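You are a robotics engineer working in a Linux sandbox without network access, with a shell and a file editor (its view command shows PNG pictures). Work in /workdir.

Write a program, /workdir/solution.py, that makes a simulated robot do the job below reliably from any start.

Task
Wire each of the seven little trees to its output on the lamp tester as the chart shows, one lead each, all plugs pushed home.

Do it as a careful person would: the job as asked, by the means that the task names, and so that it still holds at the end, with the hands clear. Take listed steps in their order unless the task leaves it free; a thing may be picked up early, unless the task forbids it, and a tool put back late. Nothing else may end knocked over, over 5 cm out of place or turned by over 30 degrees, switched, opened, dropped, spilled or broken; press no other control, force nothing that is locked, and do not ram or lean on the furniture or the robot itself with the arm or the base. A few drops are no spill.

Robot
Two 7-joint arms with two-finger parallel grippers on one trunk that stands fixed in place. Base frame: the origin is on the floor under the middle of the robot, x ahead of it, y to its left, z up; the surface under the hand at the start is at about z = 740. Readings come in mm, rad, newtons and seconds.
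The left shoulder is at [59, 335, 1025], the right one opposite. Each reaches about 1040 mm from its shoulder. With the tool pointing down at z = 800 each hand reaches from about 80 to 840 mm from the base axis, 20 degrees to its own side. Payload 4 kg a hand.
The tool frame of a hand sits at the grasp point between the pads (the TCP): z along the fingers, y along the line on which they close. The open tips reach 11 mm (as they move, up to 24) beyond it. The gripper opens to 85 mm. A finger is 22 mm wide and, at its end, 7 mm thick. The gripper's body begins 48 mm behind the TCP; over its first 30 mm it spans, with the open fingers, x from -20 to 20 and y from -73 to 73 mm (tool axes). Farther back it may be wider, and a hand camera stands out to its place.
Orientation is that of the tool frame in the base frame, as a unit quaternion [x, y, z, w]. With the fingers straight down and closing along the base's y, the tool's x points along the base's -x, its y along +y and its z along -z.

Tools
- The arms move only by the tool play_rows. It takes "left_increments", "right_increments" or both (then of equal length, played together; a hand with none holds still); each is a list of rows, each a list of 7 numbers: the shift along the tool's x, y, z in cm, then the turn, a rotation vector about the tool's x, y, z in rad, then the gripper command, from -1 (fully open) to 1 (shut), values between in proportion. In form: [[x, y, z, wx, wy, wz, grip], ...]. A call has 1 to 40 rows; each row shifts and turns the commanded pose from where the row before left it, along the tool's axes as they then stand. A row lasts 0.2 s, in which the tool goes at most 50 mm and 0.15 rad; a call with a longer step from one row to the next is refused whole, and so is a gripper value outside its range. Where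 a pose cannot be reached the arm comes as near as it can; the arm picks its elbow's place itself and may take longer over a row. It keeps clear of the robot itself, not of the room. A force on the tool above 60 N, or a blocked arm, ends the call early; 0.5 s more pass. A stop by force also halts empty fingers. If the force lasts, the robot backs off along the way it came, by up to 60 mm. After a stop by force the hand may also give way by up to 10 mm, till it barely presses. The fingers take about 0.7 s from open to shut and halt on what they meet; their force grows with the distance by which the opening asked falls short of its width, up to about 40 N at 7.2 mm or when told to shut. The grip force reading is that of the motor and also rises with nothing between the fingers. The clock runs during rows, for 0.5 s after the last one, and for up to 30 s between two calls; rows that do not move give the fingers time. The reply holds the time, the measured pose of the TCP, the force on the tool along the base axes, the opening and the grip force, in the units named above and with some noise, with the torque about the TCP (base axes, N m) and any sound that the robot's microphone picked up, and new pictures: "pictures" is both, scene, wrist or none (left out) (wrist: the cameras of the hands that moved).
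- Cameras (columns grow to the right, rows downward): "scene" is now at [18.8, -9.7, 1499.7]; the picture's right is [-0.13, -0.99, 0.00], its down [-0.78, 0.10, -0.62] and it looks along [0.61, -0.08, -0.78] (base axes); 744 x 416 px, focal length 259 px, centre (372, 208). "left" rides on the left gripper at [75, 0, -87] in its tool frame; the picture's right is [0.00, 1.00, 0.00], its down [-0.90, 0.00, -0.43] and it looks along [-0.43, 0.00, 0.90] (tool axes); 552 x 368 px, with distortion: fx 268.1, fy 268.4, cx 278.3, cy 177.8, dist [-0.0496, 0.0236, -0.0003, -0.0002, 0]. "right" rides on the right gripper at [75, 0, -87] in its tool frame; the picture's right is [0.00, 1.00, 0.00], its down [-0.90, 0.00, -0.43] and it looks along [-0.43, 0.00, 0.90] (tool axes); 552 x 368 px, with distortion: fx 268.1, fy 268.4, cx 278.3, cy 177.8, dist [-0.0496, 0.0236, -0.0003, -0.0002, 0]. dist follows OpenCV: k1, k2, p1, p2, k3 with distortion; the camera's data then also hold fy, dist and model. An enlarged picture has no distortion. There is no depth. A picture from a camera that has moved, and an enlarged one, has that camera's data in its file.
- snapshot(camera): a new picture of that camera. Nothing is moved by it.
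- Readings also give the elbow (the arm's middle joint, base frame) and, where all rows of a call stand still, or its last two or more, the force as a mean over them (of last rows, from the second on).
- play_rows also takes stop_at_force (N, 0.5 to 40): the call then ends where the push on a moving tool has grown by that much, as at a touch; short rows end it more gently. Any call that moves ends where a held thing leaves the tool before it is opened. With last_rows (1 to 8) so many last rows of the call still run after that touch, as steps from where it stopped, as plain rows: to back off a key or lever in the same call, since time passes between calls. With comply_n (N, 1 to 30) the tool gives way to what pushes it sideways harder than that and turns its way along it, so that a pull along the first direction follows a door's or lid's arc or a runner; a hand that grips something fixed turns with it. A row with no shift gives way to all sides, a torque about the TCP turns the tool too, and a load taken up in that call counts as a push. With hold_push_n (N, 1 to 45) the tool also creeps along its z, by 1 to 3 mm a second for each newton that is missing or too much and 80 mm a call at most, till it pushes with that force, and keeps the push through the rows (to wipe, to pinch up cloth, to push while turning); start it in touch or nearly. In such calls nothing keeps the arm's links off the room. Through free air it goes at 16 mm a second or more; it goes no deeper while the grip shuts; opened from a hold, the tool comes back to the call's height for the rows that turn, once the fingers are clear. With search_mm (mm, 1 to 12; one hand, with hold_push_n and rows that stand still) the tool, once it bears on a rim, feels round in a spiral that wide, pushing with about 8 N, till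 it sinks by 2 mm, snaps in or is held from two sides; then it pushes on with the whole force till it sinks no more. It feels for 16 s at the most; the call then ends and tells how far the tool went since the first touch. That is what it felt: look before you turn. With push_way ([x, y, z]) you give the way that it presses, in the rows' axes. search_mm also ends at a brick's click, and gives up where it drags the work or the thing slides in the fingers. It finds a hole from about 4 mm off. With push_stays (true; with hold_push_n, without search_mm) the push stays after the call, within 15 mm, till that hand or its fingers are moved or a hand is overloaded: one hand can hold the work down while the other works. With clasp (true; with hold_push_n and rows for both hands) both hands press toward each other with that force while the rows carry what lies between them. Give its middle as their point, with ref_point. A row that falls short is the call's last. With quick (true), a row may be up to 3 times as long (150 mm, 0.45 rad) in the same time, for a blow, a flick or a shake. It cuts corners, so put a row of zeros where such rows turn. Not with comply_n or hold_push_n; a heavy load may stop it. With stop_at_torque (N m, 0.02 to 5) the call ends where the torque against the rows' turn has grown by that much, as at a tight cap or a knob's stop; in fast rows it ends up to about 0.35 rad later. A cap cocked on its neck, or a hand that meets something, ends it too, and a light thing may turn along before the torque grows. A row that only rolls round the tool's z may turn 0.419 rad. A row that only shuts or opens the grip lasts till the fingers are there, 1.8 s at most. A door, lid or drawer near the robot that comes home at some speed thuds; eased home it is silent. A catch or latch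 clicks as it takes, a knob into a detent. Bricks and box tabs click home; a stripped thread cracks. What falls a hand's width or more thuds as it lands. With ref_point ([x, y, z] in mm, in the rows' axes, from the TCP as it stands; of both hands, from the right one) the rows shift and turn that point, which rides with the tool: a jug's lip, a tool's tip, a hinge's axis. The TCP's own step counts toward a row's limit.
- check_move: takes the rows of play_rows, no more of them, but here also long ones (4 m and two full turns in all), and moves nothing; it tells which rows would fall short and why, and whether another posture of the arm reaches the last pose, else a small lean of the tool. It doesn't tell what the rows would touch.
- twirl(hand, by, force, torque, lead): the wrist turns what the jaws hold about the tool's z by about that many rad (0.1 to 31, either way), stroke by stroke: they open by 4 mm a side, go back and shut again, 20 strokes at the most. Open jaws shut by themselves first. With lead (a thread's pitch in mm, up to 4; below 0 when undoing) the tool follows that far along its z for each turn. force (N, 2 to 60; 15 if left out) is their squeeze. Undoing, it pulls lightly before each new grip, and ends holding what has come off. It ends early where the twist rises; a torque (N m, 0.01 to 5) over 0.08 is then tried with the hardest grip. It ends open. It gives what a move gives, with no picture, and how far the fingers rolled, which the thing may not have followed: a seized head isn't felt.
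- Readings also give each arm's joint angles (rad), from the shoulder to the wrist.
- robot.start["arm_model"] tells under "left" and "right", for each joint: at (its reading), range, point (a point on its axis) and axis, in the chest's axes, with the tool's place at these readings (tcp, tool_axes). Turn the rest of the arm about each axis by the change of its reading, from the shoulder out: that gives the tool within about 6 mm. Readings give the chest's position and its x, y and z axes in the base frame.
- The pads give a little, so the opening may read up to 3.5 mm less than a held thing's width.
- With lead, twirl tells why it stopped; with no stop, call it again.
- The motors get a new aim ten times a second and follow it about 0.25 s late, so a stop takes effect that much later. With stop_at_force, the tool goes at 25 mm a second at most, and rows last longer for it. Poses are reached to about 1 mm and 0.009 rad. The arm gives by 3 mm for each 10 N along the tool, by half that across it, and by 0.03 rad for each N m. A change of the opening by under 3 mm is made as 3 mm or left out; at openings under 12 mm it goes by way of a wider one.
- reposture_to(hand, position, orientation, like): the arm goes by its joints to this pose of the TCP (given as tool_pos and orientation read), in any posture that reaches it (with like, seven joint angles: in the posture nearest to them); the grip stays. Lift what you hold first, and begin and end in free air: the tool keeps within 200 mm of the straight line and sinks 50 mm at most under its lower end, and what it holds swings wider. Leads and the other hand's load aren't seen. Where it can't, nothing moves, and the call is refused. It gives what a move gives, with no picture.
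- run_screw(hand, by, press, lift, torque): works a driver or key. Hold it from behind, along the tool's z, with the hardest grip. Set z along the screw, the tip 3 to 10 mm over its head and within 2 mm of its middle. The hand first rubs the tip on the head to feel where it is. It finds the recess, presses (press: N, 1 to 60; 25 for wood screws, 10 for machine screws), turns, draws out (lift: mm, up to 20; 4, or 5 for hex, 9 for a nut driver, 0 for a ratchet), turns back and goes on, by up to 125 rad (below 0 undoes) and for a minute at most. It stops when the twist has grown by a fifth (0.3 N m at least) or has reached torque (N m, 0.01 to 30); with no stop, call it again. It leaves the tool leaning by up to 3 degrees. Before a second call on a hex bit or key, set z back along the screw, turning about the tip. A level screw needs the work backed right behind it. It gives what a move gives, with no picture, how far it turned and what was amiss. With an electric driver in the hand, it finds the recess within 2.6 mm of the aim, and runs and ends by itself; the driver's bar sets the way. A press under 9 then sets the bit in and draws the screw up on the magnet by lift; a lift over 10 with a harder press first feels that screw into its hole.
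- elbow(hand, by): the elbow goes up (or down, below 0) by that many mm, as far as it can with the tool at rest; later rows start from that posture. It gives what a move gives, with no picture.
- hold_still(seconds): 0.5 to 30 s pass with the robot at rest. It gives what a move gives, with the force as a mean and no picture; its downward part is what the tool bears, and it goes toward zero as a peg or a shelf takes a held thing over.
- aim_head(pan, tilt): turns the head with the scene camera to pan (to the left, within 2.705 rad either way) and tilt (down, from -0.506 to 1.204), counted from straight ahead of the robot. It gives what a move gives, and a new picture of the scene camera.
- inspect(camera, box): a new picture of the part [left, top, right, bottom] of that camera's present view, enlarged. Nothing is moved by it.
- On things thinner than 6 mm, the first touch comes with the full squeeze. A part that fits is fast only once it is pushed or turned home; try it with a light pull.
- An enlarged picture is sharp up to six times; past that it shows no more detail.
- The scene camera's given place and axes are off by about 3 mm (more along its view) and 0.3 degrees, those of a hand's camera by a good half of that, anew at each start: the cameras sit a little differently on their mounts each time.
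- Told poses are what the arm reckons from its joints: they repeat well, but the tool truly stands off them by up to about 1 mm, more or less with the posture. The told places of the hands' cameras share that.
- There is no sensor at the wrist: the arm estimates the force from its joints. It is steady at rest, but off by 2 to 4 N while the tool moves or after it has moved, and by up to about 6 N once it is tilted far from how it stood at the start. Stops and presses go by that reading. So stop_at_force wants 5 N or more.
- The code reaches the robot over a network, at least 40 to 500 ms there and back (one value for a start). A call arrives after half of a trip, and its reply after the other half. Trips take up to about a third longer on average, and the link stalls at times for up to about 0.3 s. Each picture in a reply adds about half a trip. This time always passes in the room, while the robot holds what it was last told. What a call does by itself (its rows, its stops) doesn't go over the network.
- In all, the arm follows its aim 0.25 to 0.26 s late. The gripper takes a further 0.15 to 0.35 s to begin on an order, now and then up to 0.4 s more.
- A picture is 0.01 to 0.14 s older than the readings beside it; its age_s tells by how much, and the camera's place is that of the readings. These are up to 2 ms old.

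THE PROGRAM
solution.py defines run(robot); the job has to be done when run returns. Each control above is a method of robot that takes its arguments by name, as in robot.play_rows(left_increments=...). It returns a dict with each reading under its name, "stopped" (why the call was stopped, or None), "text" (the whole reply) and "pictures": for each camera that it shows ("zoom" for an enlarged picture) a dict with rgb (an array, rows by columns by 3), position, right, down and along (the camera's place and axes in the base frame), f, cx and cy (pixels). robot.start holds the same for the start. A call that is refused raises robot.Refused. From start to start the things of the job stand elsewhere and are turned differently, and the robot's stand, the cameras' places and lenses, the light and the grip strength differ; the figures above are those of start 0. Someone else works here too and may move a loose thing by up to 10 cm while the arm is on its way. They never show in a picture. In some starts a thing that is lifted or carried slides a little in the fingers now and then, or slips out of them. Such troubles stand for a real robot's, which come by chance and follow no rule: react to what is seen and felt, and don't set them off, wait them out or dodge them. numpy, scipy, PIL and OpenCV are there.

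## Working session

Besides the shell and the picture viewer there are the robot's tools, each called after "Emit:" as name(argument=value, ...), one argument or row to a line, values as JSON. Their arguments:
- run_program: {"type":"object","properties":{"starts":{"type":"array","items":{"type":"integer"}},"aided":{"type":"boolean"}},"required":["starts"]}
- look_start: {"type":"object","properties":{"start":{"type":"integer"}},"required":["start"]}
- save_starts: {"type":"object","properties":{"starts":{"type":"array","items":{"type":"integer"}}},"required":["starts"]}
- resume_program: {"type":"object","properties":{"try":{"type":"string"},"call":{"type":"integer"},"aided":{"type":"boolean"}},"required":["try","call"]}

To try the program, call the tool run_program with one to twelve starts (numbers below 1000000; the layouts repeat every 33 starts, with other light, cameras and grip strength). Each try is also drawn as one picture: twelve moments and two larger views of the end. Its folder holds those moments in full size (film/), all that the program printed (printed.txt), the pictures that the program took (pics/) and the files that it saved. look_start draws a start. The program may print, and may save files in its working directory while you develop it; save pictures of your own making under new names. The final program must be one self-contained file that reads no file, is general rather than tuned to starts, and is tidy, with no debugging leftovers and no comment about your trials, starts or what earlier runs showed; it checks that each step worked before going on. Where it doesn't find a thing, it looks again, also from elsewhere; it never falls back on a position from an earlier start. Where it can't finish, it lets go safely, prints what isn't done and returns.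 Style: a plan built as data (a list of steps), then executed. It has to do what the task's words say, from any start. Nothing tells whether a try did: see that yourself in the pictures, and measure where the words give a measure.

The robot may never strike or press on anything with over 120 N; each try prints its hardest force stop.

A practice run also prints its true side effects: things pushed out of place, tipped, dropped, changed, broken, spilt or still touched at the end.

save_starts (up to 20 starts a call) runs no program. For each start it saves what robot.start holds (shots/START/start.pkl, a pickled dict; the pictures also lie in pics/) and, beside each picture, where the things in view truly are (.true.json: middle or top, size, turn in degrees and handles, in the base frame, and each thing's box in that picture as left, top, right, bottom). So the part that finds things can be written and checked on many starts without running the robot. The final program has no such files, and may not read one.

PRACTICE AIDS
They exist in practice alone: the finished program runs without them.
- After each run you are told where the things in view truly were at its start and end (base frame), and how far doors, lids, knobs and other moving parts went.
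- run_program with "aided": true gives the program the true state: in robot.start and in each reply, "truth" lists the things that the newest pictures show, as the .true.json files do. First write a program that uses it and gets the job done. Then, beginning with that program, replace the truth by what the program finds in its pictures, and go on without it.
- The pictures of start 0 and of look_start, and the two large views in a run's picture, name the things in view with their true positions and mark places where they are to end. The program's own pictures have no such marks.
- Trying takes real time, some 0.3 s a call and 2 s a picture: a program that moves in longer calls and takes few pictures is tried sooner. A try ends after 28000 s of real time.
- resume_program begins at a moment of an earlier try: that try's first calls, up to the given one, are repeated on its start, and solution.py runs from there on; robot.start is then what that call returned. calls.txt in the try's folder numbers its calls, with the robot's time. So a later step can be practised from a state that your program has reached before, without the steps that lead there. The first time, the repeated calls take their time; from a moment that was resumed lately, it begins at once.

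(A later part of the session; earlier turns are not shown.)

```bash
cd /workdir; cat src/f_job.py src/z_debug.py build.sh
```

```text
# ---------------------------------------------------------------- the work

class Bench:
    """The robot at the bench, with what it knows of the things there."""

    def __init__(self, robot):
        self.robot = robot
        self.hands = [Hand(robot, "left"), Hand(robot, "right")]
        self.head = self.middle = self.boxes = self.scene = None
        self.wired, self.setbacks = [], []

    # ---- looking

    def zoom(self, depths, heights, widths):
        """An enlarged head picture of a region, given from the middle of the row of boxes."""
        points = np.array([self.middle + [x, y, z] for x, z in zip(depths, heights) for y in widths])
        pixels = project(self.head, points).clip(0, self.head["rgb"].shape[1::-1])
        box = [int(v) for v in (*pixels.min(0), *pixels.max(0))]
        return self.robot.inspect(camera="scene", box=box)["pictures"]["zoom"]

    def table_pictures(self):
        return [self.zoom((-300, 100), (TABLE, TABLE + 70), widths) for widths in ((-20, 560), (-560, 20))]

    def find_things(self):
        """Find the boxes and read the chart. Returns the (tree's socket, output) pairs."""
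        for hand in self.hands:
            hand.opening = OPEN
            hand.park()
        for pan, tilt in ((0, 0.85), (0.15, 0.75), (-0.15, 0.95), (0.4, 0.85), (-0.4, 0.85)):
            self.head = self.robot.aim_head(pan=pan, tilt=tilt)["pictures"]["scene"]
            view = View.level([self.head], TROUGH_TOP * UP, 0.0, (350, 950), (-700, 700), 4.0)
            red, green, blue = np.moveaxis(view.rgb, -1, 0)
            lawn = view.place(*np.nonzero((green > 2 * blue) & (green > 1.15 * red) & (green > 50)))
            if len(lawn) < 100:
                continue
            self.middle = np.array([np.percentile(lawn[:, 0], 5), np.percentile(lawn[:, 1], [2, 98]).mean(), 0])
            cams = self.table_pictures()
            self.boxes = find_boxes(cams, self.middle)
            chart = read_chart(self.zoom((130, 330), (TABLE + 20, TABLE + 390), (-300, 300)))
            if self.boxes and chart:
                tester, *troughs = self.boxes
                trees = [Socket(box, k) for box in troughs for k in range(box.count)]
                unlike = [[np.linalg.norm(ring_colour(cams, tree) - colour) for colour, _ in chart] for tree in trees]
                return [(trees[t], Socket(tester, chart[c][1] - 1)) for t, c in zip(*linear_sum_assignment(unlike))]
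        raise Mishap("the boxes and the chart were not found")

    def survey(self):
        """With the hands out of the way, see where the boxes and all leads are now."""
        for hand in self.hands:
            hand.park()
        cams = self.table_pictures()
        for box in self.boxes:
            if not follow_box(cams, box):
                raise Mishap(f"the {box.name} is not to be seen")
        view = TableView.level(cams, at_height(self.middle, PLUG_Z), 0.0,
                               (-LEADS_DEPTH, 120), (-LEADS_HALF_WIDTH, LEADS_HALF_WIDTH)).mapped(self.boxes)
        seated = [seated_plug(Socket(box, k)) for box in self.boxes for k in sorted(box.filled)]
        shown = [slide_to_height(plug.place, view.eye, PLUG_Z) for plug in seated]
        plugs = seated + [plug for plug in view.plugs()
                          if all(np.linalg.norm(plug.place - place) > 18 for place in shown)]
        self.scene = Scene(self.boxes, view, pair_plugs(view, plugs, self.wired), self.setbacks)
        return self.scene

    def hover(self, hand, place, yaw):
        """Look at the table from above a place that the head camera has shown."""
        above = Pose(at_height(place + hand.bias, HOVER_Z), yaw).moved(-25)
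        while not above.clear_of(self.boxes, 8):
            above = above.moved(up=12)
        hand.move(above.at(max(above.place[2], TREE_TOP + 35)), above, look=True)
        return TableView.level([hand.camera], at_height(place + hand.bias, PLUG_Z), yaw,
                               (-75, 50), (-60, 60), 0.5).mapped(self.boxes)

    # ---- handling plugs and cords

    def take(self, grasp):
        """Take a loose plug by its body and lift it."""
        hand, seen = grasp.hand, grasp.plug
        self.setbacks.append(seen.place)
        hand.opening = grasp.opening
        near = [plug for plug in self.hover(hand, seen.place, seen.yaw).plugs()
                if np.linalg.norm(plug.place - seen.place - hand.bias) < 13 and abs(wrap(plug.yaw - seen.yaw)) < 0.6]
        if not near:
            raise Mishap("the plug is not where it was")
        grasp = replace(grasp, plug=near[0])
        LOG("hover", near[0].place - seen.place, wrap(near[0].yaw - seen.yaw), near[0].doubtful)
        for other in self.hands:
            if other is hand or not other.bias.any():
                other.bias = other.bias + (near[0].place - seen.place - other.bias) * (0.5 if other.bias.any() else 1)

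        landing, grip = grasp.pose(grasp.landing), grasp.pose(GRIP_AT)
        hand.move(landing.drawn_back(hand.pose.place[2] - GRASP_Z - 10), landing.drawn_back(20))
        if hand.feel(landing) and hand.pose.place[2] > landing.place[2] + 1.5:
            raise Mishap("the fingers came down on something")
        if grasp.landing != GRIP_AT:
            hand.set_opening(OPEN)
            if hand.feel(grip, force=8):
                raise Mishap("the fingers could not slide to the plug")
        hand.set_opening(SHUT)
        if not hand.holds_plug:
            raise Mishap("the fingers did not close on the plug alone")
        self.setbacks.pop()
        hand.depth = grasp.depth
        grip = grip.moved(-28 if grasp.backs_out else 0)
        hand.move(grip, grip.drawn_back(CARRY_Z - GRASP_Z), stride=15)

    def carry(self, hand, goal):
        """Carry a plug to a pose, passing well in front of the boxes."""
        start, end = hand.pose, replace(goal.at(CARRY_Z), yaw=hand.own_yaw(goal.yaw))
        for back in span(0, 160, 20):
            way = [replace(pose, place=pose.place - [back * share, 0, 0])
                   for pose, share in ((start, 1.0), (end, 0.5))] + [end]
            path = [step for a, b in zip([start] + way, way) for step in a.steps_to(b, 20)]
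            if all(step.clear_of(self.boxes, 0) and step.moved(25).clear_of(self.boxes, 0) for step in path[1:]):
                break
        hand.move(*way, stride=28)
        hand.move(goal, stride=12, look=True)
        if not hand.holds_plug:
            raise Mishap("the plug slipped")

    def lay_down(self, hand, spot):
        spot = spot.at(PLUG_Z + hand.depth)
        self.carry(hand, spot.moved(up=22))
        hand.feel(spot)
        hand.set_opening(OPEN)

    def plug_in(self, hand, socket):
        """Push the plug in this hand home into a socket, and let go of it."""
        yaw, lean = socket.box.yaw, plan_lean(hand, socket, socket.box.filled)
        self.carry(hand, seated_pose(socket.place + hand.bias, yaw, lean, hand.depth).moved(-42))
        forward = held_plug(hand)
        LOG("held", forward, hand.camera_shift, "lean", lean)
        if abs(forward + GRIP_AT) > 6:
            raise Mishap("the plug has slid in the fingers")
        home = seated_pose(find_socket(hand, socket), yaw, lean, hand.depth, forward)
        hand.move(home.moved(-30), home.moved(BODY_END - PIN_END - 4), stride=8)
        for force, search in ((30, 5), (40, None)):
            snapped = hand.push(force, search)
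            short = local(home.place, hand.pose.place, yaw)[0]
            LOG("push", snapped, local(hand.pose.place, home.place, yaw), hand.pose.place[2] - home.place[2])
            if snapped or short > 9:
                break
        if not snapped:
            hand.move(hand.pose.moved(-30), stride=8)
            raise Mishap(f"the plug did not snap into {socket}")
        socket.box.filled.add(socket.index)
        hand.set_opening(OPEN)

    def tug(self, plug, far_end=False):
        """Pull a lead a little way by its cord, to bring an end of it out into the open."""
        choice = choose_tug(self.scene, self.hands, plug, far_end)
        if choice is None:
            raise Mishap("the cord cannot be pinched anywhere")
        hand, start, end = choice
        LOG("tug", hand.name, start.place, end.place)
        self.setbacks.append(start.place)
        hand.opening = PINCH
        view = self.hover(hand, start.place, start.yaw)
        piece = plug.cord[np.linalg.norm(plug.cord - at_height(start.place, CORD_Z), axis=1) < 22]
        across = span(-6, 6, 0.5)
        shifts = hand.bias + across[:, None] * leftward(start.yaw)
        cover = view.sample(blur(view.cords, 3), slide_to_height(piece + shifts[:, None], view.eye, PLUG_Z)).mean(1)
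        best = (cover - 0.02 * abs(across)).argmax()
        if cover[best] < 0.45:
            raise Mishap("the cord is not where it was")
        start = replace(start, place=start.place + shifts[best])
        hand.move(start.at(hand.pose.place[2] - 10), start.moved(up=20))
        hand.feel(start.moved(up=-3))
        hand.move(hand.pose.moved(up=0.7))
        hand.set_opening(SHUT)
        LOG("pinch", hand.width, hand.pose.place)
        if not 1.0 < hand.width < 5.5:
            raise Mishap("the fingers did not close on one cord")
        hand.feel(start.moved(up=4), end.moved(up=4), force=8)
        hand.set_opening(PINCH)

    def let_go(self):
        """Bring the hands to rest, with what they held laid on the table."""
        for hand in self.hands:
            if hand.holds and hand.pose.place[2] > GRASP_Z + 8:
                low = replace(hand.pose, lean=0.0, pitch=0.0).at(CARRY_Z)
                while not low.at(GRASP_Z).clear_of(self.boxes, 45):
                    low = replace(low, place=low.place - [15, 0, 0])
                hand.play(hand.rows([low, low.at(GRASP_Z + 25)], 20, rest=0))
                hand.feel(low.at(GRASP_Z))
            if hand.opening == SHUT:
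                hand.set_opening(OPEN)
            try:
                hand.park()
            except Mishap:
                hand.robot.hold_still(seconds=0.5)

    # ---- the steps of the plan

    def begin_lead(self, sockets):
        """Put a plug of an unused lead into one of these sockets; returns whether it is in."""
        scene = self.survey()
        choice = choose_first_plug(scene, self.hands, sockets)
        if choice is None:
            loose = [plug for plug in scene.plugs if plug.socket is None]
            if not loose:
                raise Mishap("no loose plug is to be seen")
            self.free(min(loose, key=lambda plug: plug.partner is None), sockets[0])
            return False
        grasp, socket = choice
        LOG("first", socket, grasp.hand.name, grasp.plug.place, grasp.plug.yaw, grasp.landing, grasp.lean, grasp.cost)
        self.take(grasp)
        self.plug_in(grasp.hand, socket)
        return True

    def finish_lead(self, sockets):
        """Put the other plug of the begun lead into the empty one of these sockets."""
        begun, socket = sorted(sockets, key=lambda socket: not socket.filled)
        scene = self.survey()
        plug = scene.seated(begun).partner
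        if plug is None:
            self.tug(scene.seated(begun), far_end=True)
            return False
        grasp = choose_grasp(scene, self.hands, plug, socket)
        LOG("second", socket, plug.place, plug.yaw, plug.sureness, grasp and (grasp.hand.name, grasp.landing, grasp.lean, grasp.cost))
        if grasp is None or plug.sureness < 6:
            self.free(plug, socket)
            return False
        self.take(grasp)
        self.plug_in(grasp.hand, socket)
        self.wired.append(sockets)
        return True

    def free(self, plug, socket):
        """Bring a plug to where it lies in the open, and in reach of a hand that reaches the socket."""
        grasp = choose_grasp(self.scene, self.hands, plug)
        LOG("free", plug.place, grasp and grasp.hand.name)
        if grasp is None:
            self.tug(plug)
            return
        leans = {hand: plan_lean(hand, socket, socket.box.filled) for hand in self.hands}
        taker = min(self.hands, key=lambda hand: np.inf if leans[hand] is None else abs(leans[hand]))
        spot = choose_spot(self.scene, plug, {grasp.hand, taker})
        self.take(grasp)
        self.lay_down(grasp.hand, spot)


@dataclass
class Step:
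    text: str
    action: callable
    sockets: tuple


def make_plan(bench, connections):
    """Two steps for each tree. Long spans go first, since their loops cover least of the table,
    but no output is filled while that would bar the hand from another."""
    def open_to_own_hand(pair, filled):
        tree, output = pair
        hand = bench.hands[0 if output.place[1] > tree.place[1] else 1]
        return plan_lean(hand, output, filled) is not None

    plan, filled = [], set()
    waiting = sorted(connections, key=lambda pair: -np.linalg.norm(pair[0].place - pair[1].place))
    while waiting:
        pair = min(waiting, key=lambda pair: sum(
            not open_to_own_hand(other, filled | {pair[1].index}) for other in waiting if other != pair))
        waiting.remove(pair)
        filled.add(pair[1].index)
        name = f"the lead from {pair[0]} to output {pair[1].index + 1}"
        plan += [Step(f"first plug of {name}", bench.begin_lead, pair),
                 Step(f"second plug of {name}", bench.finish_lead, pair)]
    return plan


def carry_out(bench, step):
    """Try a step until it has worked; returns whether it has."""
    for _ in range(TRIES):
        try:
            if step.action(step.sockets):
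                return True
        except (Mishap, bench.robot.Refused) as trouble:
            print(f"{step.text}: {trouble}")
            bench.let_go()
    return False


def run(robot):
    bench = Bench(robot)
    try:
        plan = make_plan(bench, bench.find_things())
    except (Mishap, robot.Refused) as trouble:
        print(f"Nothing is wired: {trouble}")
        return
    while plan and carry_out(bench, plan[0]):
        plan.pop(0)
    bench.let_go()
    for step in plan:
        print(f"Not done: {step.text}")
    if not plan:
        print("All seven trees are wired.")


# ======== development only
import pickle, time, traceback
np.set_printoptions(precision=2, suppress=True, linewidth=170)
_STATE = {"n": 0, "t": 0.0, "s": 0}
def LOG(*a):
    with open("log.txt", "a") as f:
        print(f"#{_STATE['n']} {_STATE['t']:.0f}s", *[round(float(v), 2) if isinstance(v, (float, np.floating)) else v for v in a], file=f)
_print = print
def print(*a, **k):
    if "file" not in k:
        LOG("!!", *a)
        a = (f"#{_STATE['n']}",) + tuple(str(v).replace(" of the lead from socket", "").replace(" of the", "")[:170] for v in a)
    _print(*a, **k)

class _Spy:
    def __init__(s, robot):
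        s.robot, s.start, s.Refused = robot, robot.start, robot.Refused
    def __getattr__(s, name):
        def call(**k):
            r = getattr(s.robot, name)(**k)
            _STATE["n"] += 1
            _STATE["t"] = r.get("t", _STATE["t"])
            if name == "play_rows":
                h = "left" if "left_increments" in k else "right"
                extra = [l for l in r["text"].split("\n") if not l.startswith(("left_", "right_", "chest", "head", "t:", "left joints", "right joints", "stops so", "stopped"))]
                with open("moves.txt", "a") as f:
                    _print(_STATE["n"], r["t"], h[0], len(k[h + "_increments"]), r[h + "_tool_pos"], r[h + "_force"], r[h + "_grip_width"], r["stopped"] or "", *extra, file=f)
            return r
        return call

def _draw(view, plugs):
    im = np.ascontiguousarray(np.clip(view.rgb, 0, 255).astype(np.uint8))
    cols = [(255,0,0),(0,0,255),(255,0,255),(255,140,0),(0,200,255),(255,255,0),(140,0,200),(255,255,255)] * 4
    px = lambda p: tuple(int(round(v)) for v in view.pixel(slide_to_height(p, view.eye, PLUG_Z)[:2])[::-1])
    done, n = set(), 0
    for k, p in enumerate(plugs):
        if p.cord is not None and id(p) not in done:
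            done.add(id(p.partner)); cv2.polylines(im, [np.int32([px(q) for q in p.cord])], False, cols[n], 1, cv2.LINE_AA); n += 1
        cv2.line(im, px(p.point(0.)), px(p.point(34.)), (255,60,60), 1, cv2.LINE_AA); cv2.circle(im, px(p.place), 2, (0,255,0), -1)
        if not p.socket: cv2.putText(im, "%.0f" % p.sureness, px(p.point(20.) + [14, 10, 0]), 0, .4, (0,0,120), 1, cv2.LINE_AA)
    return im

_survey, _pictures = Bench.survey, Bench.table_pictures
def _table_pictures(self):
    self.cams = _pictures(self)
    return self.cams
def _survey2(self):
    t = time.process_time()
    scene = _survey(self)
    im = _draw(scene.view, scene.plugs)
    cv2.putText(im, "#%d" % _STATE["n"], (5, 25), 0, .8, (255, 0, 0), 2)
    cv2.imwrite("sv%03d.jpg" % _STATE["n"], im[:, :, ::-1])
    pickle.dump(dict(cams=self.cams, boxes=[dict(vars(b)) for b in self.boxes], middle=self.middle, head=self.head,
                     wired=[[(self.boxes.index(s.box), s.index) for s in w] for w in self.wired],
                     hands=[(h.bias, h.camera_shift) for h in self.hands]), open("sv%03d.pkl" % _STATE["n"], "wb"))
    LOG("survey", len(scene.plugs), *[(b.place[:2].round(1).tolist(), round(float(np.degrees(b.yaw)), 1)) for b in self.boxes], "cpu", time.process_time() - t)
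    return scene
Bench.survey, Bench.table_pictures = _survey2, _table_pictures

_run, _plan = run, make_plan
def make_plan(bench, connections):
    plan = _plan(bench, connections)
    LOG("plan", [s.sockets[1].index + 1 for s in plan[::2]])
    return plan[:STEPS]
def run(robot):
    try:
        _run(_Spy(robot))
    except Exception:
        LOG(traceback.format_exc()); _print(traceback.format_exc()[-600:])
#!/bin/bash
# build.sh [steps]  -> development build
cd /workdir; cat src/[a-z]_*.py > solution.py; echo "STEPS = ${1:-99}" >> solution.py; python -m pyflakes solution.py 2>/dev/null; python -c "import ast;ast.parse(open('solution.py').read())"
```

View /workdir/start0/pics/000_scene.png

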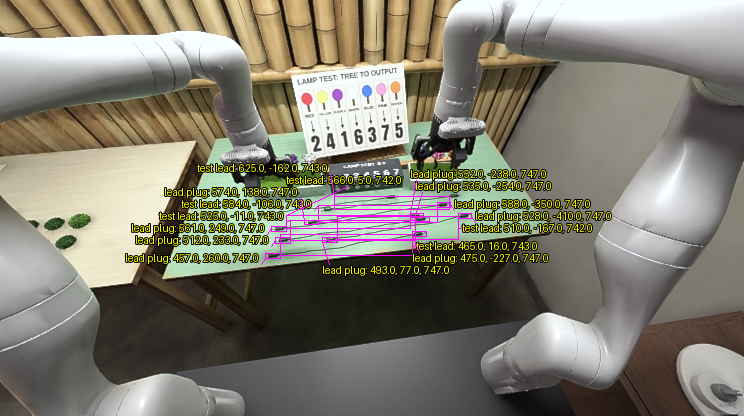

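```bash
cd /workdir; ls runs; ls runs/011_start1 | tr '\n' ' '; cat tmp/off.py tmp/sv.py tmp/ed.py; cat runs/011_start1/log.txt | cut -c1-200 | head -90; nproc
```

```text
002_start1
003_start0
005_start0
006_start0
007_start0
008_start0
008_start1
008_start13
008_start18
008_start2
008_start7
009_start0
009_start13
009_start2
010_start0
010_start13
010_start2
011_start0
011_start1
011_start13
011_start2
calls.txt film film.png log.txt moves.txt pics printed.txt solution.py sv008.jpg sv008.pkl sv021.jpg sv021.pkl sv034.jpg sv034.pkl sv047.jpg sv047.pkl sv060.jpg sv060.pkl sv073.jpg sv073.pkl sv083.jpg sv083.pkl sv091.jpg sv091.pkl sv101.jpg sv101.pkl sv109.jpg sv109.pkl sv113.jpg sv113.pkl sv123.jpg sv123.pkl sv133.jpg sv133.pkl sv146.jpg sv146.pkl sv159.jpg sv159.pkl sv172.jpg sv172.pkl sv187.jpg sv187.pkl sv202.jpg sv202.pkl sv217.jpg sv217.pkl sv227.jpg sv227.pkl sv233.jpg sv233.pkl sv248.jpg sv248.pkl sv261.jpg sv261.pkl import sys,pickle,glob,json,time,os
def load_src():
    src=''.join(open(f).read() for f in sorted(glob.glob('/workdir/src/[a-y]_*.py')))
    open('/workdir/tmp/core.py','w').write(src)
load_src()
sys.path.insert(0,'/workdir/tmp')
from core import *
import core
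def pic(path):
    c=json.load(open(path[:-4]+'.json')); c['rgb']=cv2.imread(path)[:,:,::-1].copy(); return c
def save(im,name='m'): cv2.imwrite(f'/workdir/tmp/{name}.png',np.clip(im,0,255).astype(np.uint8)[:,:,::-1] if im.ndim==3 else np.clip(im,0,255).astype(np.uint8))
np.set_printoptions(precision=2,suppress=True,linewidth=170)
core.LOG=print
class _R:
    start=pickle.load(open('/workdir/shots/0/start.pkl','rb'))
def bench_of(path):
    d=pickle.load(open(path if path[0]=='/' else '/workdir/runs/'+path,'rb')); b=Bench(_R); b.middle=d['middle']; b.head=d['head']
    b.boxes=new_boxes()
    for bx,v in zip(b.boxes,d['boxes']): vars(bx).update(v)
    b.wired=[tuple(Socket(b.boxes[i],k) for i,k in w) for w in d['wired']]
    for h,(bias,cs) in zip(b.hands,d['hands']): h.park=lambda:None; h.bias=bias; h.camera_shift=cs
    b.cams=d['cams']; b.table_pictures=lambda:d['cams']
    return b
import sys,cv2,numpy as np
# sv.py cols scale files : survey overlays, cropped
cols=int(sys.argv[1]); k=float(sys.argv[2]); ims=[]
for f in sys.argv[3:]:
    i=cv2.imread('/workdir/runs/'+f+('' if '.' in f else '.jpg'))[20:,70:-70].copy(); cv2.putText(i,f,(3,i.shape[0]-6),0,.55,(0,255,255),1); ims.append(cv2.resize(i,None,fx=k,fy=k,interpolation=cv2.INTER_AREA))
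while len(ims)%cols: ims.append(ims[0]*0)
cv2.imwrite('/workdir/tmp/m.png',np.vstack([np.hstack(ims[r:r+cols]) for r in range(0,len(ims),cols)]))
class Ed:
    def __init__(s,name): s.p='/workdir/src/'+name; s.s=open(s.p).read()
    def r(s,a,b):
        assert s.s.count(a)==1,(s.s.count(a),a); s.s=s.s.replace(a,b); return s
    def between(s,a,b,new):
        i=s.s.index(a); j=s.s.index(b,i) if b else len(s.s); s.s=s.s[:i]+new+s.s[j:]; return s
    def w(s): open(s.p,'w').write(s.s)
#6 10s plan [4, 2, 5, 6, 3, 7, 1]
#8 10s survey 14 ([647.2, -33.2], 0.2) ([646.2, 261.0], 0.2) ([648.0, -296.6], 0.2) cpu 0.96
#8 10s first socket 4 of the tester right [610. -97. 747.] -1.52 -3.5 0.2 20.0
#9 18s hover [-3.77  3.34  0.  ] -0.02 False
#15 31s held 5.0 2.0 lean 0.0
#15 31s rings [0.01 0.   0.67 0.   0.01] [6.99 3.02 0.  ]
#17 37s push True [ 1.46 -0.05] 0.48
#21 43s survey 14 ([648.2, -33.2], 0.2) ([646.2, 261.0], 0.2) ([648.0, -296.6], 0.2) cpu 1.07
#21 43s second socket 2 of the long trough [598.55 383.7  747.  ] 1.64 44.18 ('left', -3.5, 0, np.float64(0.0))
#22 47s hover [-0.75  6.48  0.  ] -0.02 False
#28 60s held 3.25 0.62 lean -0.0
#28 60s rings [0.  0.6 0. ] [-1.01  2.5   0.  ]
#30 66s push True [ 4.64 -0.24] -0.3
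#34 73s survey 14 ([648.2, -33.2], 0.2) ([647.2, 261.0], 0.2) ([648.0, -296.6], 0.2) cpu 0.94
#34 73s first socket 1 of the long trough left [544.7  343.95 747.  ] 1.55 -3.5 0 0.0
#35 77s hover [-1.51  6.11  0.  ] 0.02 False
#41 89s held 3.0 0.5 lean -0.0
#41 89s rings [0.54] [-1.51  2.    0.  ]
#43 97s push True [ 3.42 -0.54] -0.1
#47 103s survey 14 ([648.2, -33.2], 0.2) ([647.2, 261.0], 0.2) ([648.0, -296.6], 0.2) cpu 1.28
#47 103s second socket 2 of the tester [542.4  -68.95 747.  ] -1.55 47.43 ('right', -3.5, 0, np.float64(0.0))
#48 108s hover [-1.5   3.63  0.  ] 0.01 False
#54 121s held 5.5 1.75 lean 0.0
#54 121s rings [0.   0.67 0.  ] [5.99 2.52 0.  ]
#56 128s push True [0.44 0.61] 0.1
#60 134s survey 14 ([648.2, -33.2], 0.2) ([647.2, 261.0], -0.1) ([648.0, -296.6], 0.2) cpu 1.19
#60 134s first socket 3 of the short trough right [ 559.55 -338.3   747.  ] -1.59 -3.5 0 0.0
#61 139s hover [-2.17  2.93  0.  ] 0.0 False
#67 151s held 3.5 2.25 lean 0.0
#67 151s rings [0.   0.58] [4.99 2.52 0.  ]
#69 157s push True [0.66 0.13] 0.0
#73 163s survey 14 ([648.2, -33.2], 0.2) ([647.2, 261.0], -0.1) ([649.0, -295.6], -0.1) cpu 1.59
#73 163s second socket 5 of the tester [512.45  59.1  747.  ] 1.55 28.82 None
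#73 163s free [512.45  59.1  747.  ] None
#73 163s tug right [ 533.98 -263.58  765.  ] [ 521.65 -337.56  765.  ]
#78 175s pinch 1.4 [ 531.6 -260.9  765.7]
#83 183s survey 14 ([648.2, -33.2], 0.2) ([647.2, 261.0], -0.1) ([649.0, -295.6], -0.1) cpu 1.34
#83 183s second socket 5 of the tester [519.45 -17.55 747.  ] 1.55 45.98 ('left', 41, 0, np.float64(104.39273971236759))
#84 189s hover [-1.49  1.46  0.  ] 0.02 True
#88 197s !! second plug of the lead from socket 3 of the short trough to output 5: the fingers could not slide to the plug
#91 201s survey 14 ([648.2, -33.2], 0.2) ([647.2, 261.0], 0.2) ([649.0, -295.6], -0.1) cpu 1.4
#91 201s second socket 5 of the tester [519.65 -14.25 747.  ] 1.42 45.8 None
#91 201s free [519.65 -14.25 747.  ] None
#91 201s tug right [ 471.21 -229.27  765.  ] [ 461.1  -303.59  765.  ]
#96 213s pinch 2.7 [ 469.2 -226.   765.8]
#101 221s survey 14 ([648.2, -33.2], 0.2) ([647.2, 261.0], -0.1) ([649.0, -295.6], -0.1) cpu 1.26
#101 221s second socket 5 of the tester [521.25 -99.45 747.  ] 1.16 44.58 ('left', 41, 0, np.float64(30.0))
#102 228s hover [-3.01  1.75  0.  ] 0.02 True
#104 231s !! second plug of the lead from socket 3 of the short trough to output 5: the fingers came down on something
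#109 238s survey 14 ([648.2, -33.2], 0.2) ([647.2, 261.0], 0.2) ([649.0, -295.6], -0.1) cpu 1.25
#109 238s second socket 5 of the tester [520.7 -93.6 747. ] 1.03 44.93 ('left', 41, 0, np.float64(80.0))
#110 244s !! second plug of the lead from socket 3 of the short trough to output 5: the plug is not where it was
#113 249s survey 14 ([648.2, -33.2], 0.2) ([647.2, 261.0], 0.2) ([649.0, -295.6], -0.1) cpu 1.54
#113 249s second socket 5 of the tester [520.45 -94.25 747.  ] 1.03 25.06 None
#113 249s free [520.45 -94.25 747.  ] None
#113 249s tug left [ 458.27 -192.22  765.  ] [ 421.65 -257.67  765.  ]
#118 262s pinch 2.0 [ 449.9 -186.4  764. ]
#123 274s survey 14 ([648.2, -33.2], 0.2) ([647.2, 261.0], 0.2) ([649.0, -295.6], -0.1) cpu 1.2
#123 274s second socket 5 of the tester [ 491.75 -160.9   747.  ] 0.96 25.75 None
#123 274s free [ 491.75 -160.9   747.  ] None
#123 274s tug left [ 457.88 -206.99  765.  ] [ 408.41 -263.36  765.  ]
#128 287s pinch 2.0 [ 450.8 -200.6  763.9]
#133 298s survey 14 ([648.2, -33.2], 0.2) ([647.2, 261.0], 0.2) ([649.0, -295.6], -0.1) cpu 1.32
#133 298s second socket 5 of the tester [ 446.2  -223.05  747.  ] 0.77 30.51 ('left', -3.5, 0, np.float64(0.0))
#134 305s hover [-3.45  5.01  0.  ] 0.0 False
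#140 317s held 3.0 0.5 lean -0.0
#140 317s rings [0.01 0.64 0.01 0.02] [-1.01  2.5   0.  ]
#142 323s push True [ 3.07 -0.91] 1.3
#146 330s survey 14 ([648.2, -33.2], 0.2) ([647.2, 261.0], 0.2) ([649.0, -295.6], -0.1) cpu 1.42
#146 330s first socket 6 of the tester right [ 418.  -196.3  747. ] -1.57 -3.5 0 0.0
#147 335s hover [-2.4   5.46  0.  ] 0.0 False
#153 348s held 5.75 2.0 lean 0.0
#153 348s rings [0.66 0.  ] [5.49 2.02 0.  ]
#155 354s push True [0.62 0.17] 0.9
#159 360s survey 14 ([648.2, -33.2], 0.2) ([647.2, 261.0], -0.1) ([649.0, -295.6], -0.1) cpu 1.21
#159 360s second socket 4 of the long trough [415.2  274.55 747.  ] 1.7 44.7 ('left', -3.5, 0, np.float64(0.0))
#160 364s hover [-2.04  5.99  0.  ] -0.0 False
#166 377s held 3.75 0.38 lean -0.0
#166 377s rings [0.   0.64] [-0.5  2.5  0. ]
#168 382s push True [ 3.7 -0.3] -0.6
#172 389s survey 15 ([648.2, -33.2], 0.2) ([647.2, 261.0], 0.2) ([649.0, -295.6], -0.1) cpu 1.88
#172 389s first socket 1 of the short trough right [ 524.45 -326.3   747.  ] -1.85 -36 0 25.0
#173 395s hover [-2.66  1.64  0.  ] -0.01 False
#181 411s held 3.25 2.0 lean 0.0
#181 411s rings [0.53 0.  ] [5.5  1.99 0.  ]
#183 417s push True [-0.49  0.1 ] -0.1
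#187 423s survey 14 ([648.2, -33.2], 0.2) ([647.2, 261.0], -0.1) ([649.0, -295.6], -0.1) cpu 1.34
#187 423s second socket 3 of the tester [480.95 179.8  747.  ] 1.7 28.19 ('left', -36, 0, np.float64(36.09453165941549))
#188 428s hover [-1.34  5.69  0.  ] -0.02 False
#196 445s held 3.0 0.38 lean -0.0
2
```

```bash
cd /workdir; python tmp/sv.py 2 0.75 011_start1/sv008 011_start1/sv021 011_start1/sv034 011_start1/sv060 011_start1/sv073 011_start1/sv146 011_start1/sv202 011_start1/sv261
```

```text
(no output)
```

View /workdir/tmp/m.png

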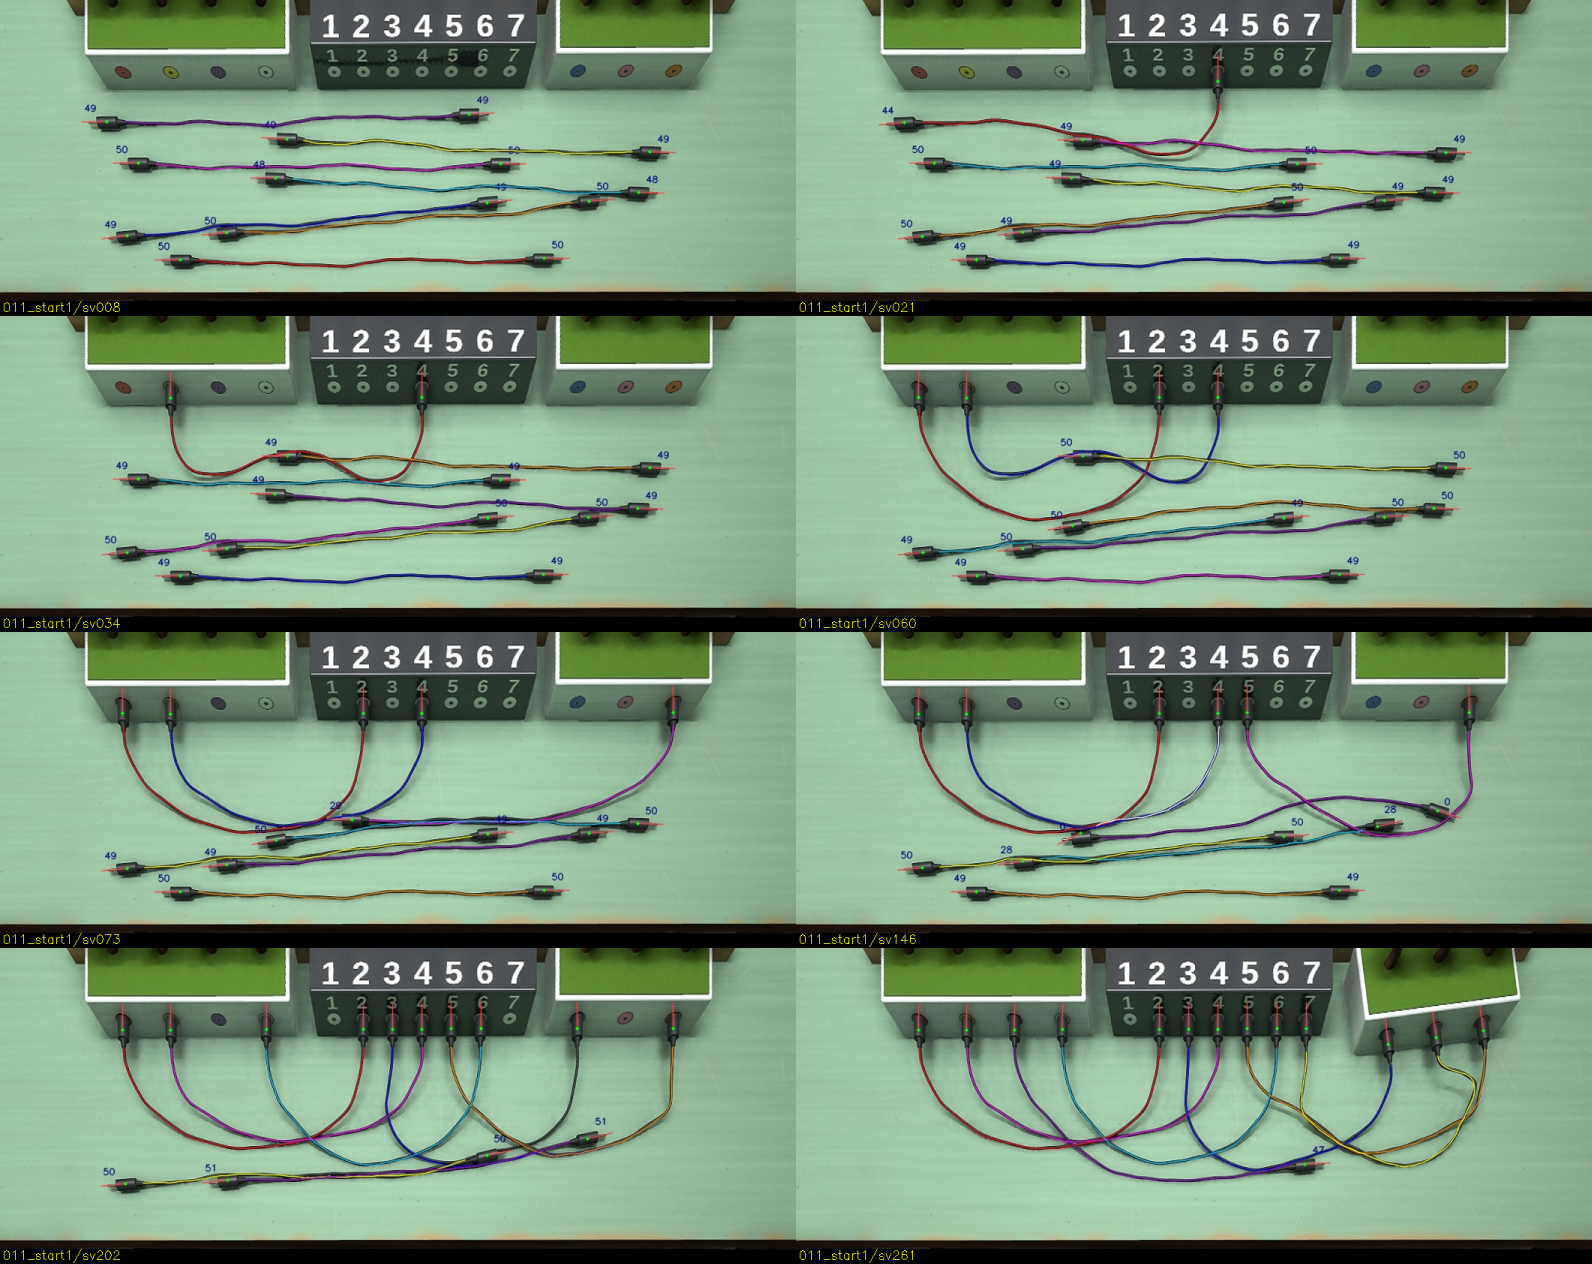

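```bash
cd /workdir; grep -h -B2 "push False" runs/01[01]_start*/log.txt | cut -c1-160 | head -50; echo; grep -h "push True" runs/01[01]_start*/log.txt | awk '{print $5,$6,$7,$8,$9}' | tr '\n' ';'; echo; grep -h "search\|felt\|feel" runs/011_start*/moves.txt | cut -c1-330 | sed -n '1,3p'; for s in 0 13 2; do n=$(grep -m1 "push False" runs/011_start$s/log.txt | cut -d' ' -f1 | tr -d '#'); [ -n "$n" ] && grep -E "^($((n-1))|$n|$((n+1))|$((n+2))) " runs/011_start$s/moves.txt | cut -c1-420; done
```

```text
#54 125s held 1.25 -0.25 lean 0.0
#54 125s rings [0.01 0.64 0.01] [-1.   -0.01  0.  ]
#56 134s push False [-0.06  0.46] 1.1
#57 134s push False [-0.06  0.46] 1.1
--
#83 201s held 3.5 0.75 lean -0.0
#83 201s rings [0.   0.64 0.  ] [ 0.58 -0.4   0.  ]
#85 210s push False [42.71  6.  ] -3.5
#86 213s push False [42.78  5.28] -3.2
--
#82 211s held -2.0 -0.62 lean -0.0
#82 211s rings [0.   0.65 0.09 0.  ] [-3.51  1.49  0.  ]
#84 218s push False [-0.76 -0.68] 1.3
#85 221s push False [-0.97 -1.68] 1.4

[ 0.9 -0.55] -0.6 ;[2.12 0.25] -0.3  ;[3.79 0.7 ] 0.5 ;[ 7.48 -2.18] -0.1 ;[-0.03 -0.32] -0.6  ;[1.74 0.62] 0.6  ;[ 2. -0.6] 0.1 ;[5.36 1.22] -0.07  ;[ 2.3 -0.25] -0.2 ;[ 1.46 -0.05] 0.48 ;[ 4.64 -0.24] -0.3 ;[ 3.42 -0.54] -0.1 ;[0.44 0.61] 0.1  ;[0.66 0.13] 0.0  ;[ 3.07 -0.91] 1.3 ;[0.62 0.17] 0.9  ;[ 3.7 -0.3] -0.6 ;[-0.49 0.1 ] -0.1 ;[ 3.59 -0.39] 0.7 ;[ 1.2 -0.09] 0.0 ;[ 3.91 -1.34] -0.04 ;[ 3.37 -0.26] -0.3 ;[1.92 0.37] 0.1  ;[ 3.7 -0.06] -0.4 ;[11.93 3.81] 0.28  ;[2.48 0.01] 0.3  ;[3.59 0.35] 0.5  ;[21.71 1.17] -1.4  ;[5.54 0.41] 0.3  ;[ 9.88 -1.77] -0.4 ;[ 1.91 -0.05] 0.4 ;[5.22 0.58] -0.3  ;[9.05 2.57] -0.6  ;
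55 127.3 r 6 [663.6, -2.7, 787.5] [-0.5, -0.3, -1.4] 13.6 
56 133.5 r 10 [682.0, -1.7, 789.1] [-1.0, -2.9, 0.7] 13.6 stopped in row 10 (right hand): it sank and bears again, or is held from two sides; the commanded pose is now the measured one right hand out of reach, approached as far as the arm can: row 10 (row 10: joint 4 at its end (1 is at the shoulder); short by 0.0 mm and 0.0 rad) the right tool went since the first touch: [6.9, 0.1, 1.1]
57 134.5 r 10 [682.0, -1.7, 789.1] [-12.0, -6.4, 5.4] 13.6  right hand out of reach, approached as far as the arm can: row 1 (row 1: joint 4 at its end (1 is at the shoulder); short by 0.0 mm and 0.0 rad)
58 136.4 r 6 [659.7, -4.9, 788.7] [6.1, -2.9, -1.8] 13.6 
83 213.7 l 6 [566.1, -65.4, 788.2] [0.8, 0.5, 0.6] 13.7 
84 218.5 l 10 [583.3, -65.8, 789.3] [-2.6, 1.1, 1.0] 13.7 stopped in row 10 (left hand): it sank and bears again, or is held from two sides; the commanded pose is now the measured one the left tool went since the first touch: [6.9, -0.4, 0.9]
85 221.4 l 10 [583.1, -66.8, 789.4] [-38.5, 10.9, 12.7] 13.7 
86 223.5 l 6 [580.9, -66.0, 788.8] [6.7, -2.0, 2.5] 13.7 
```

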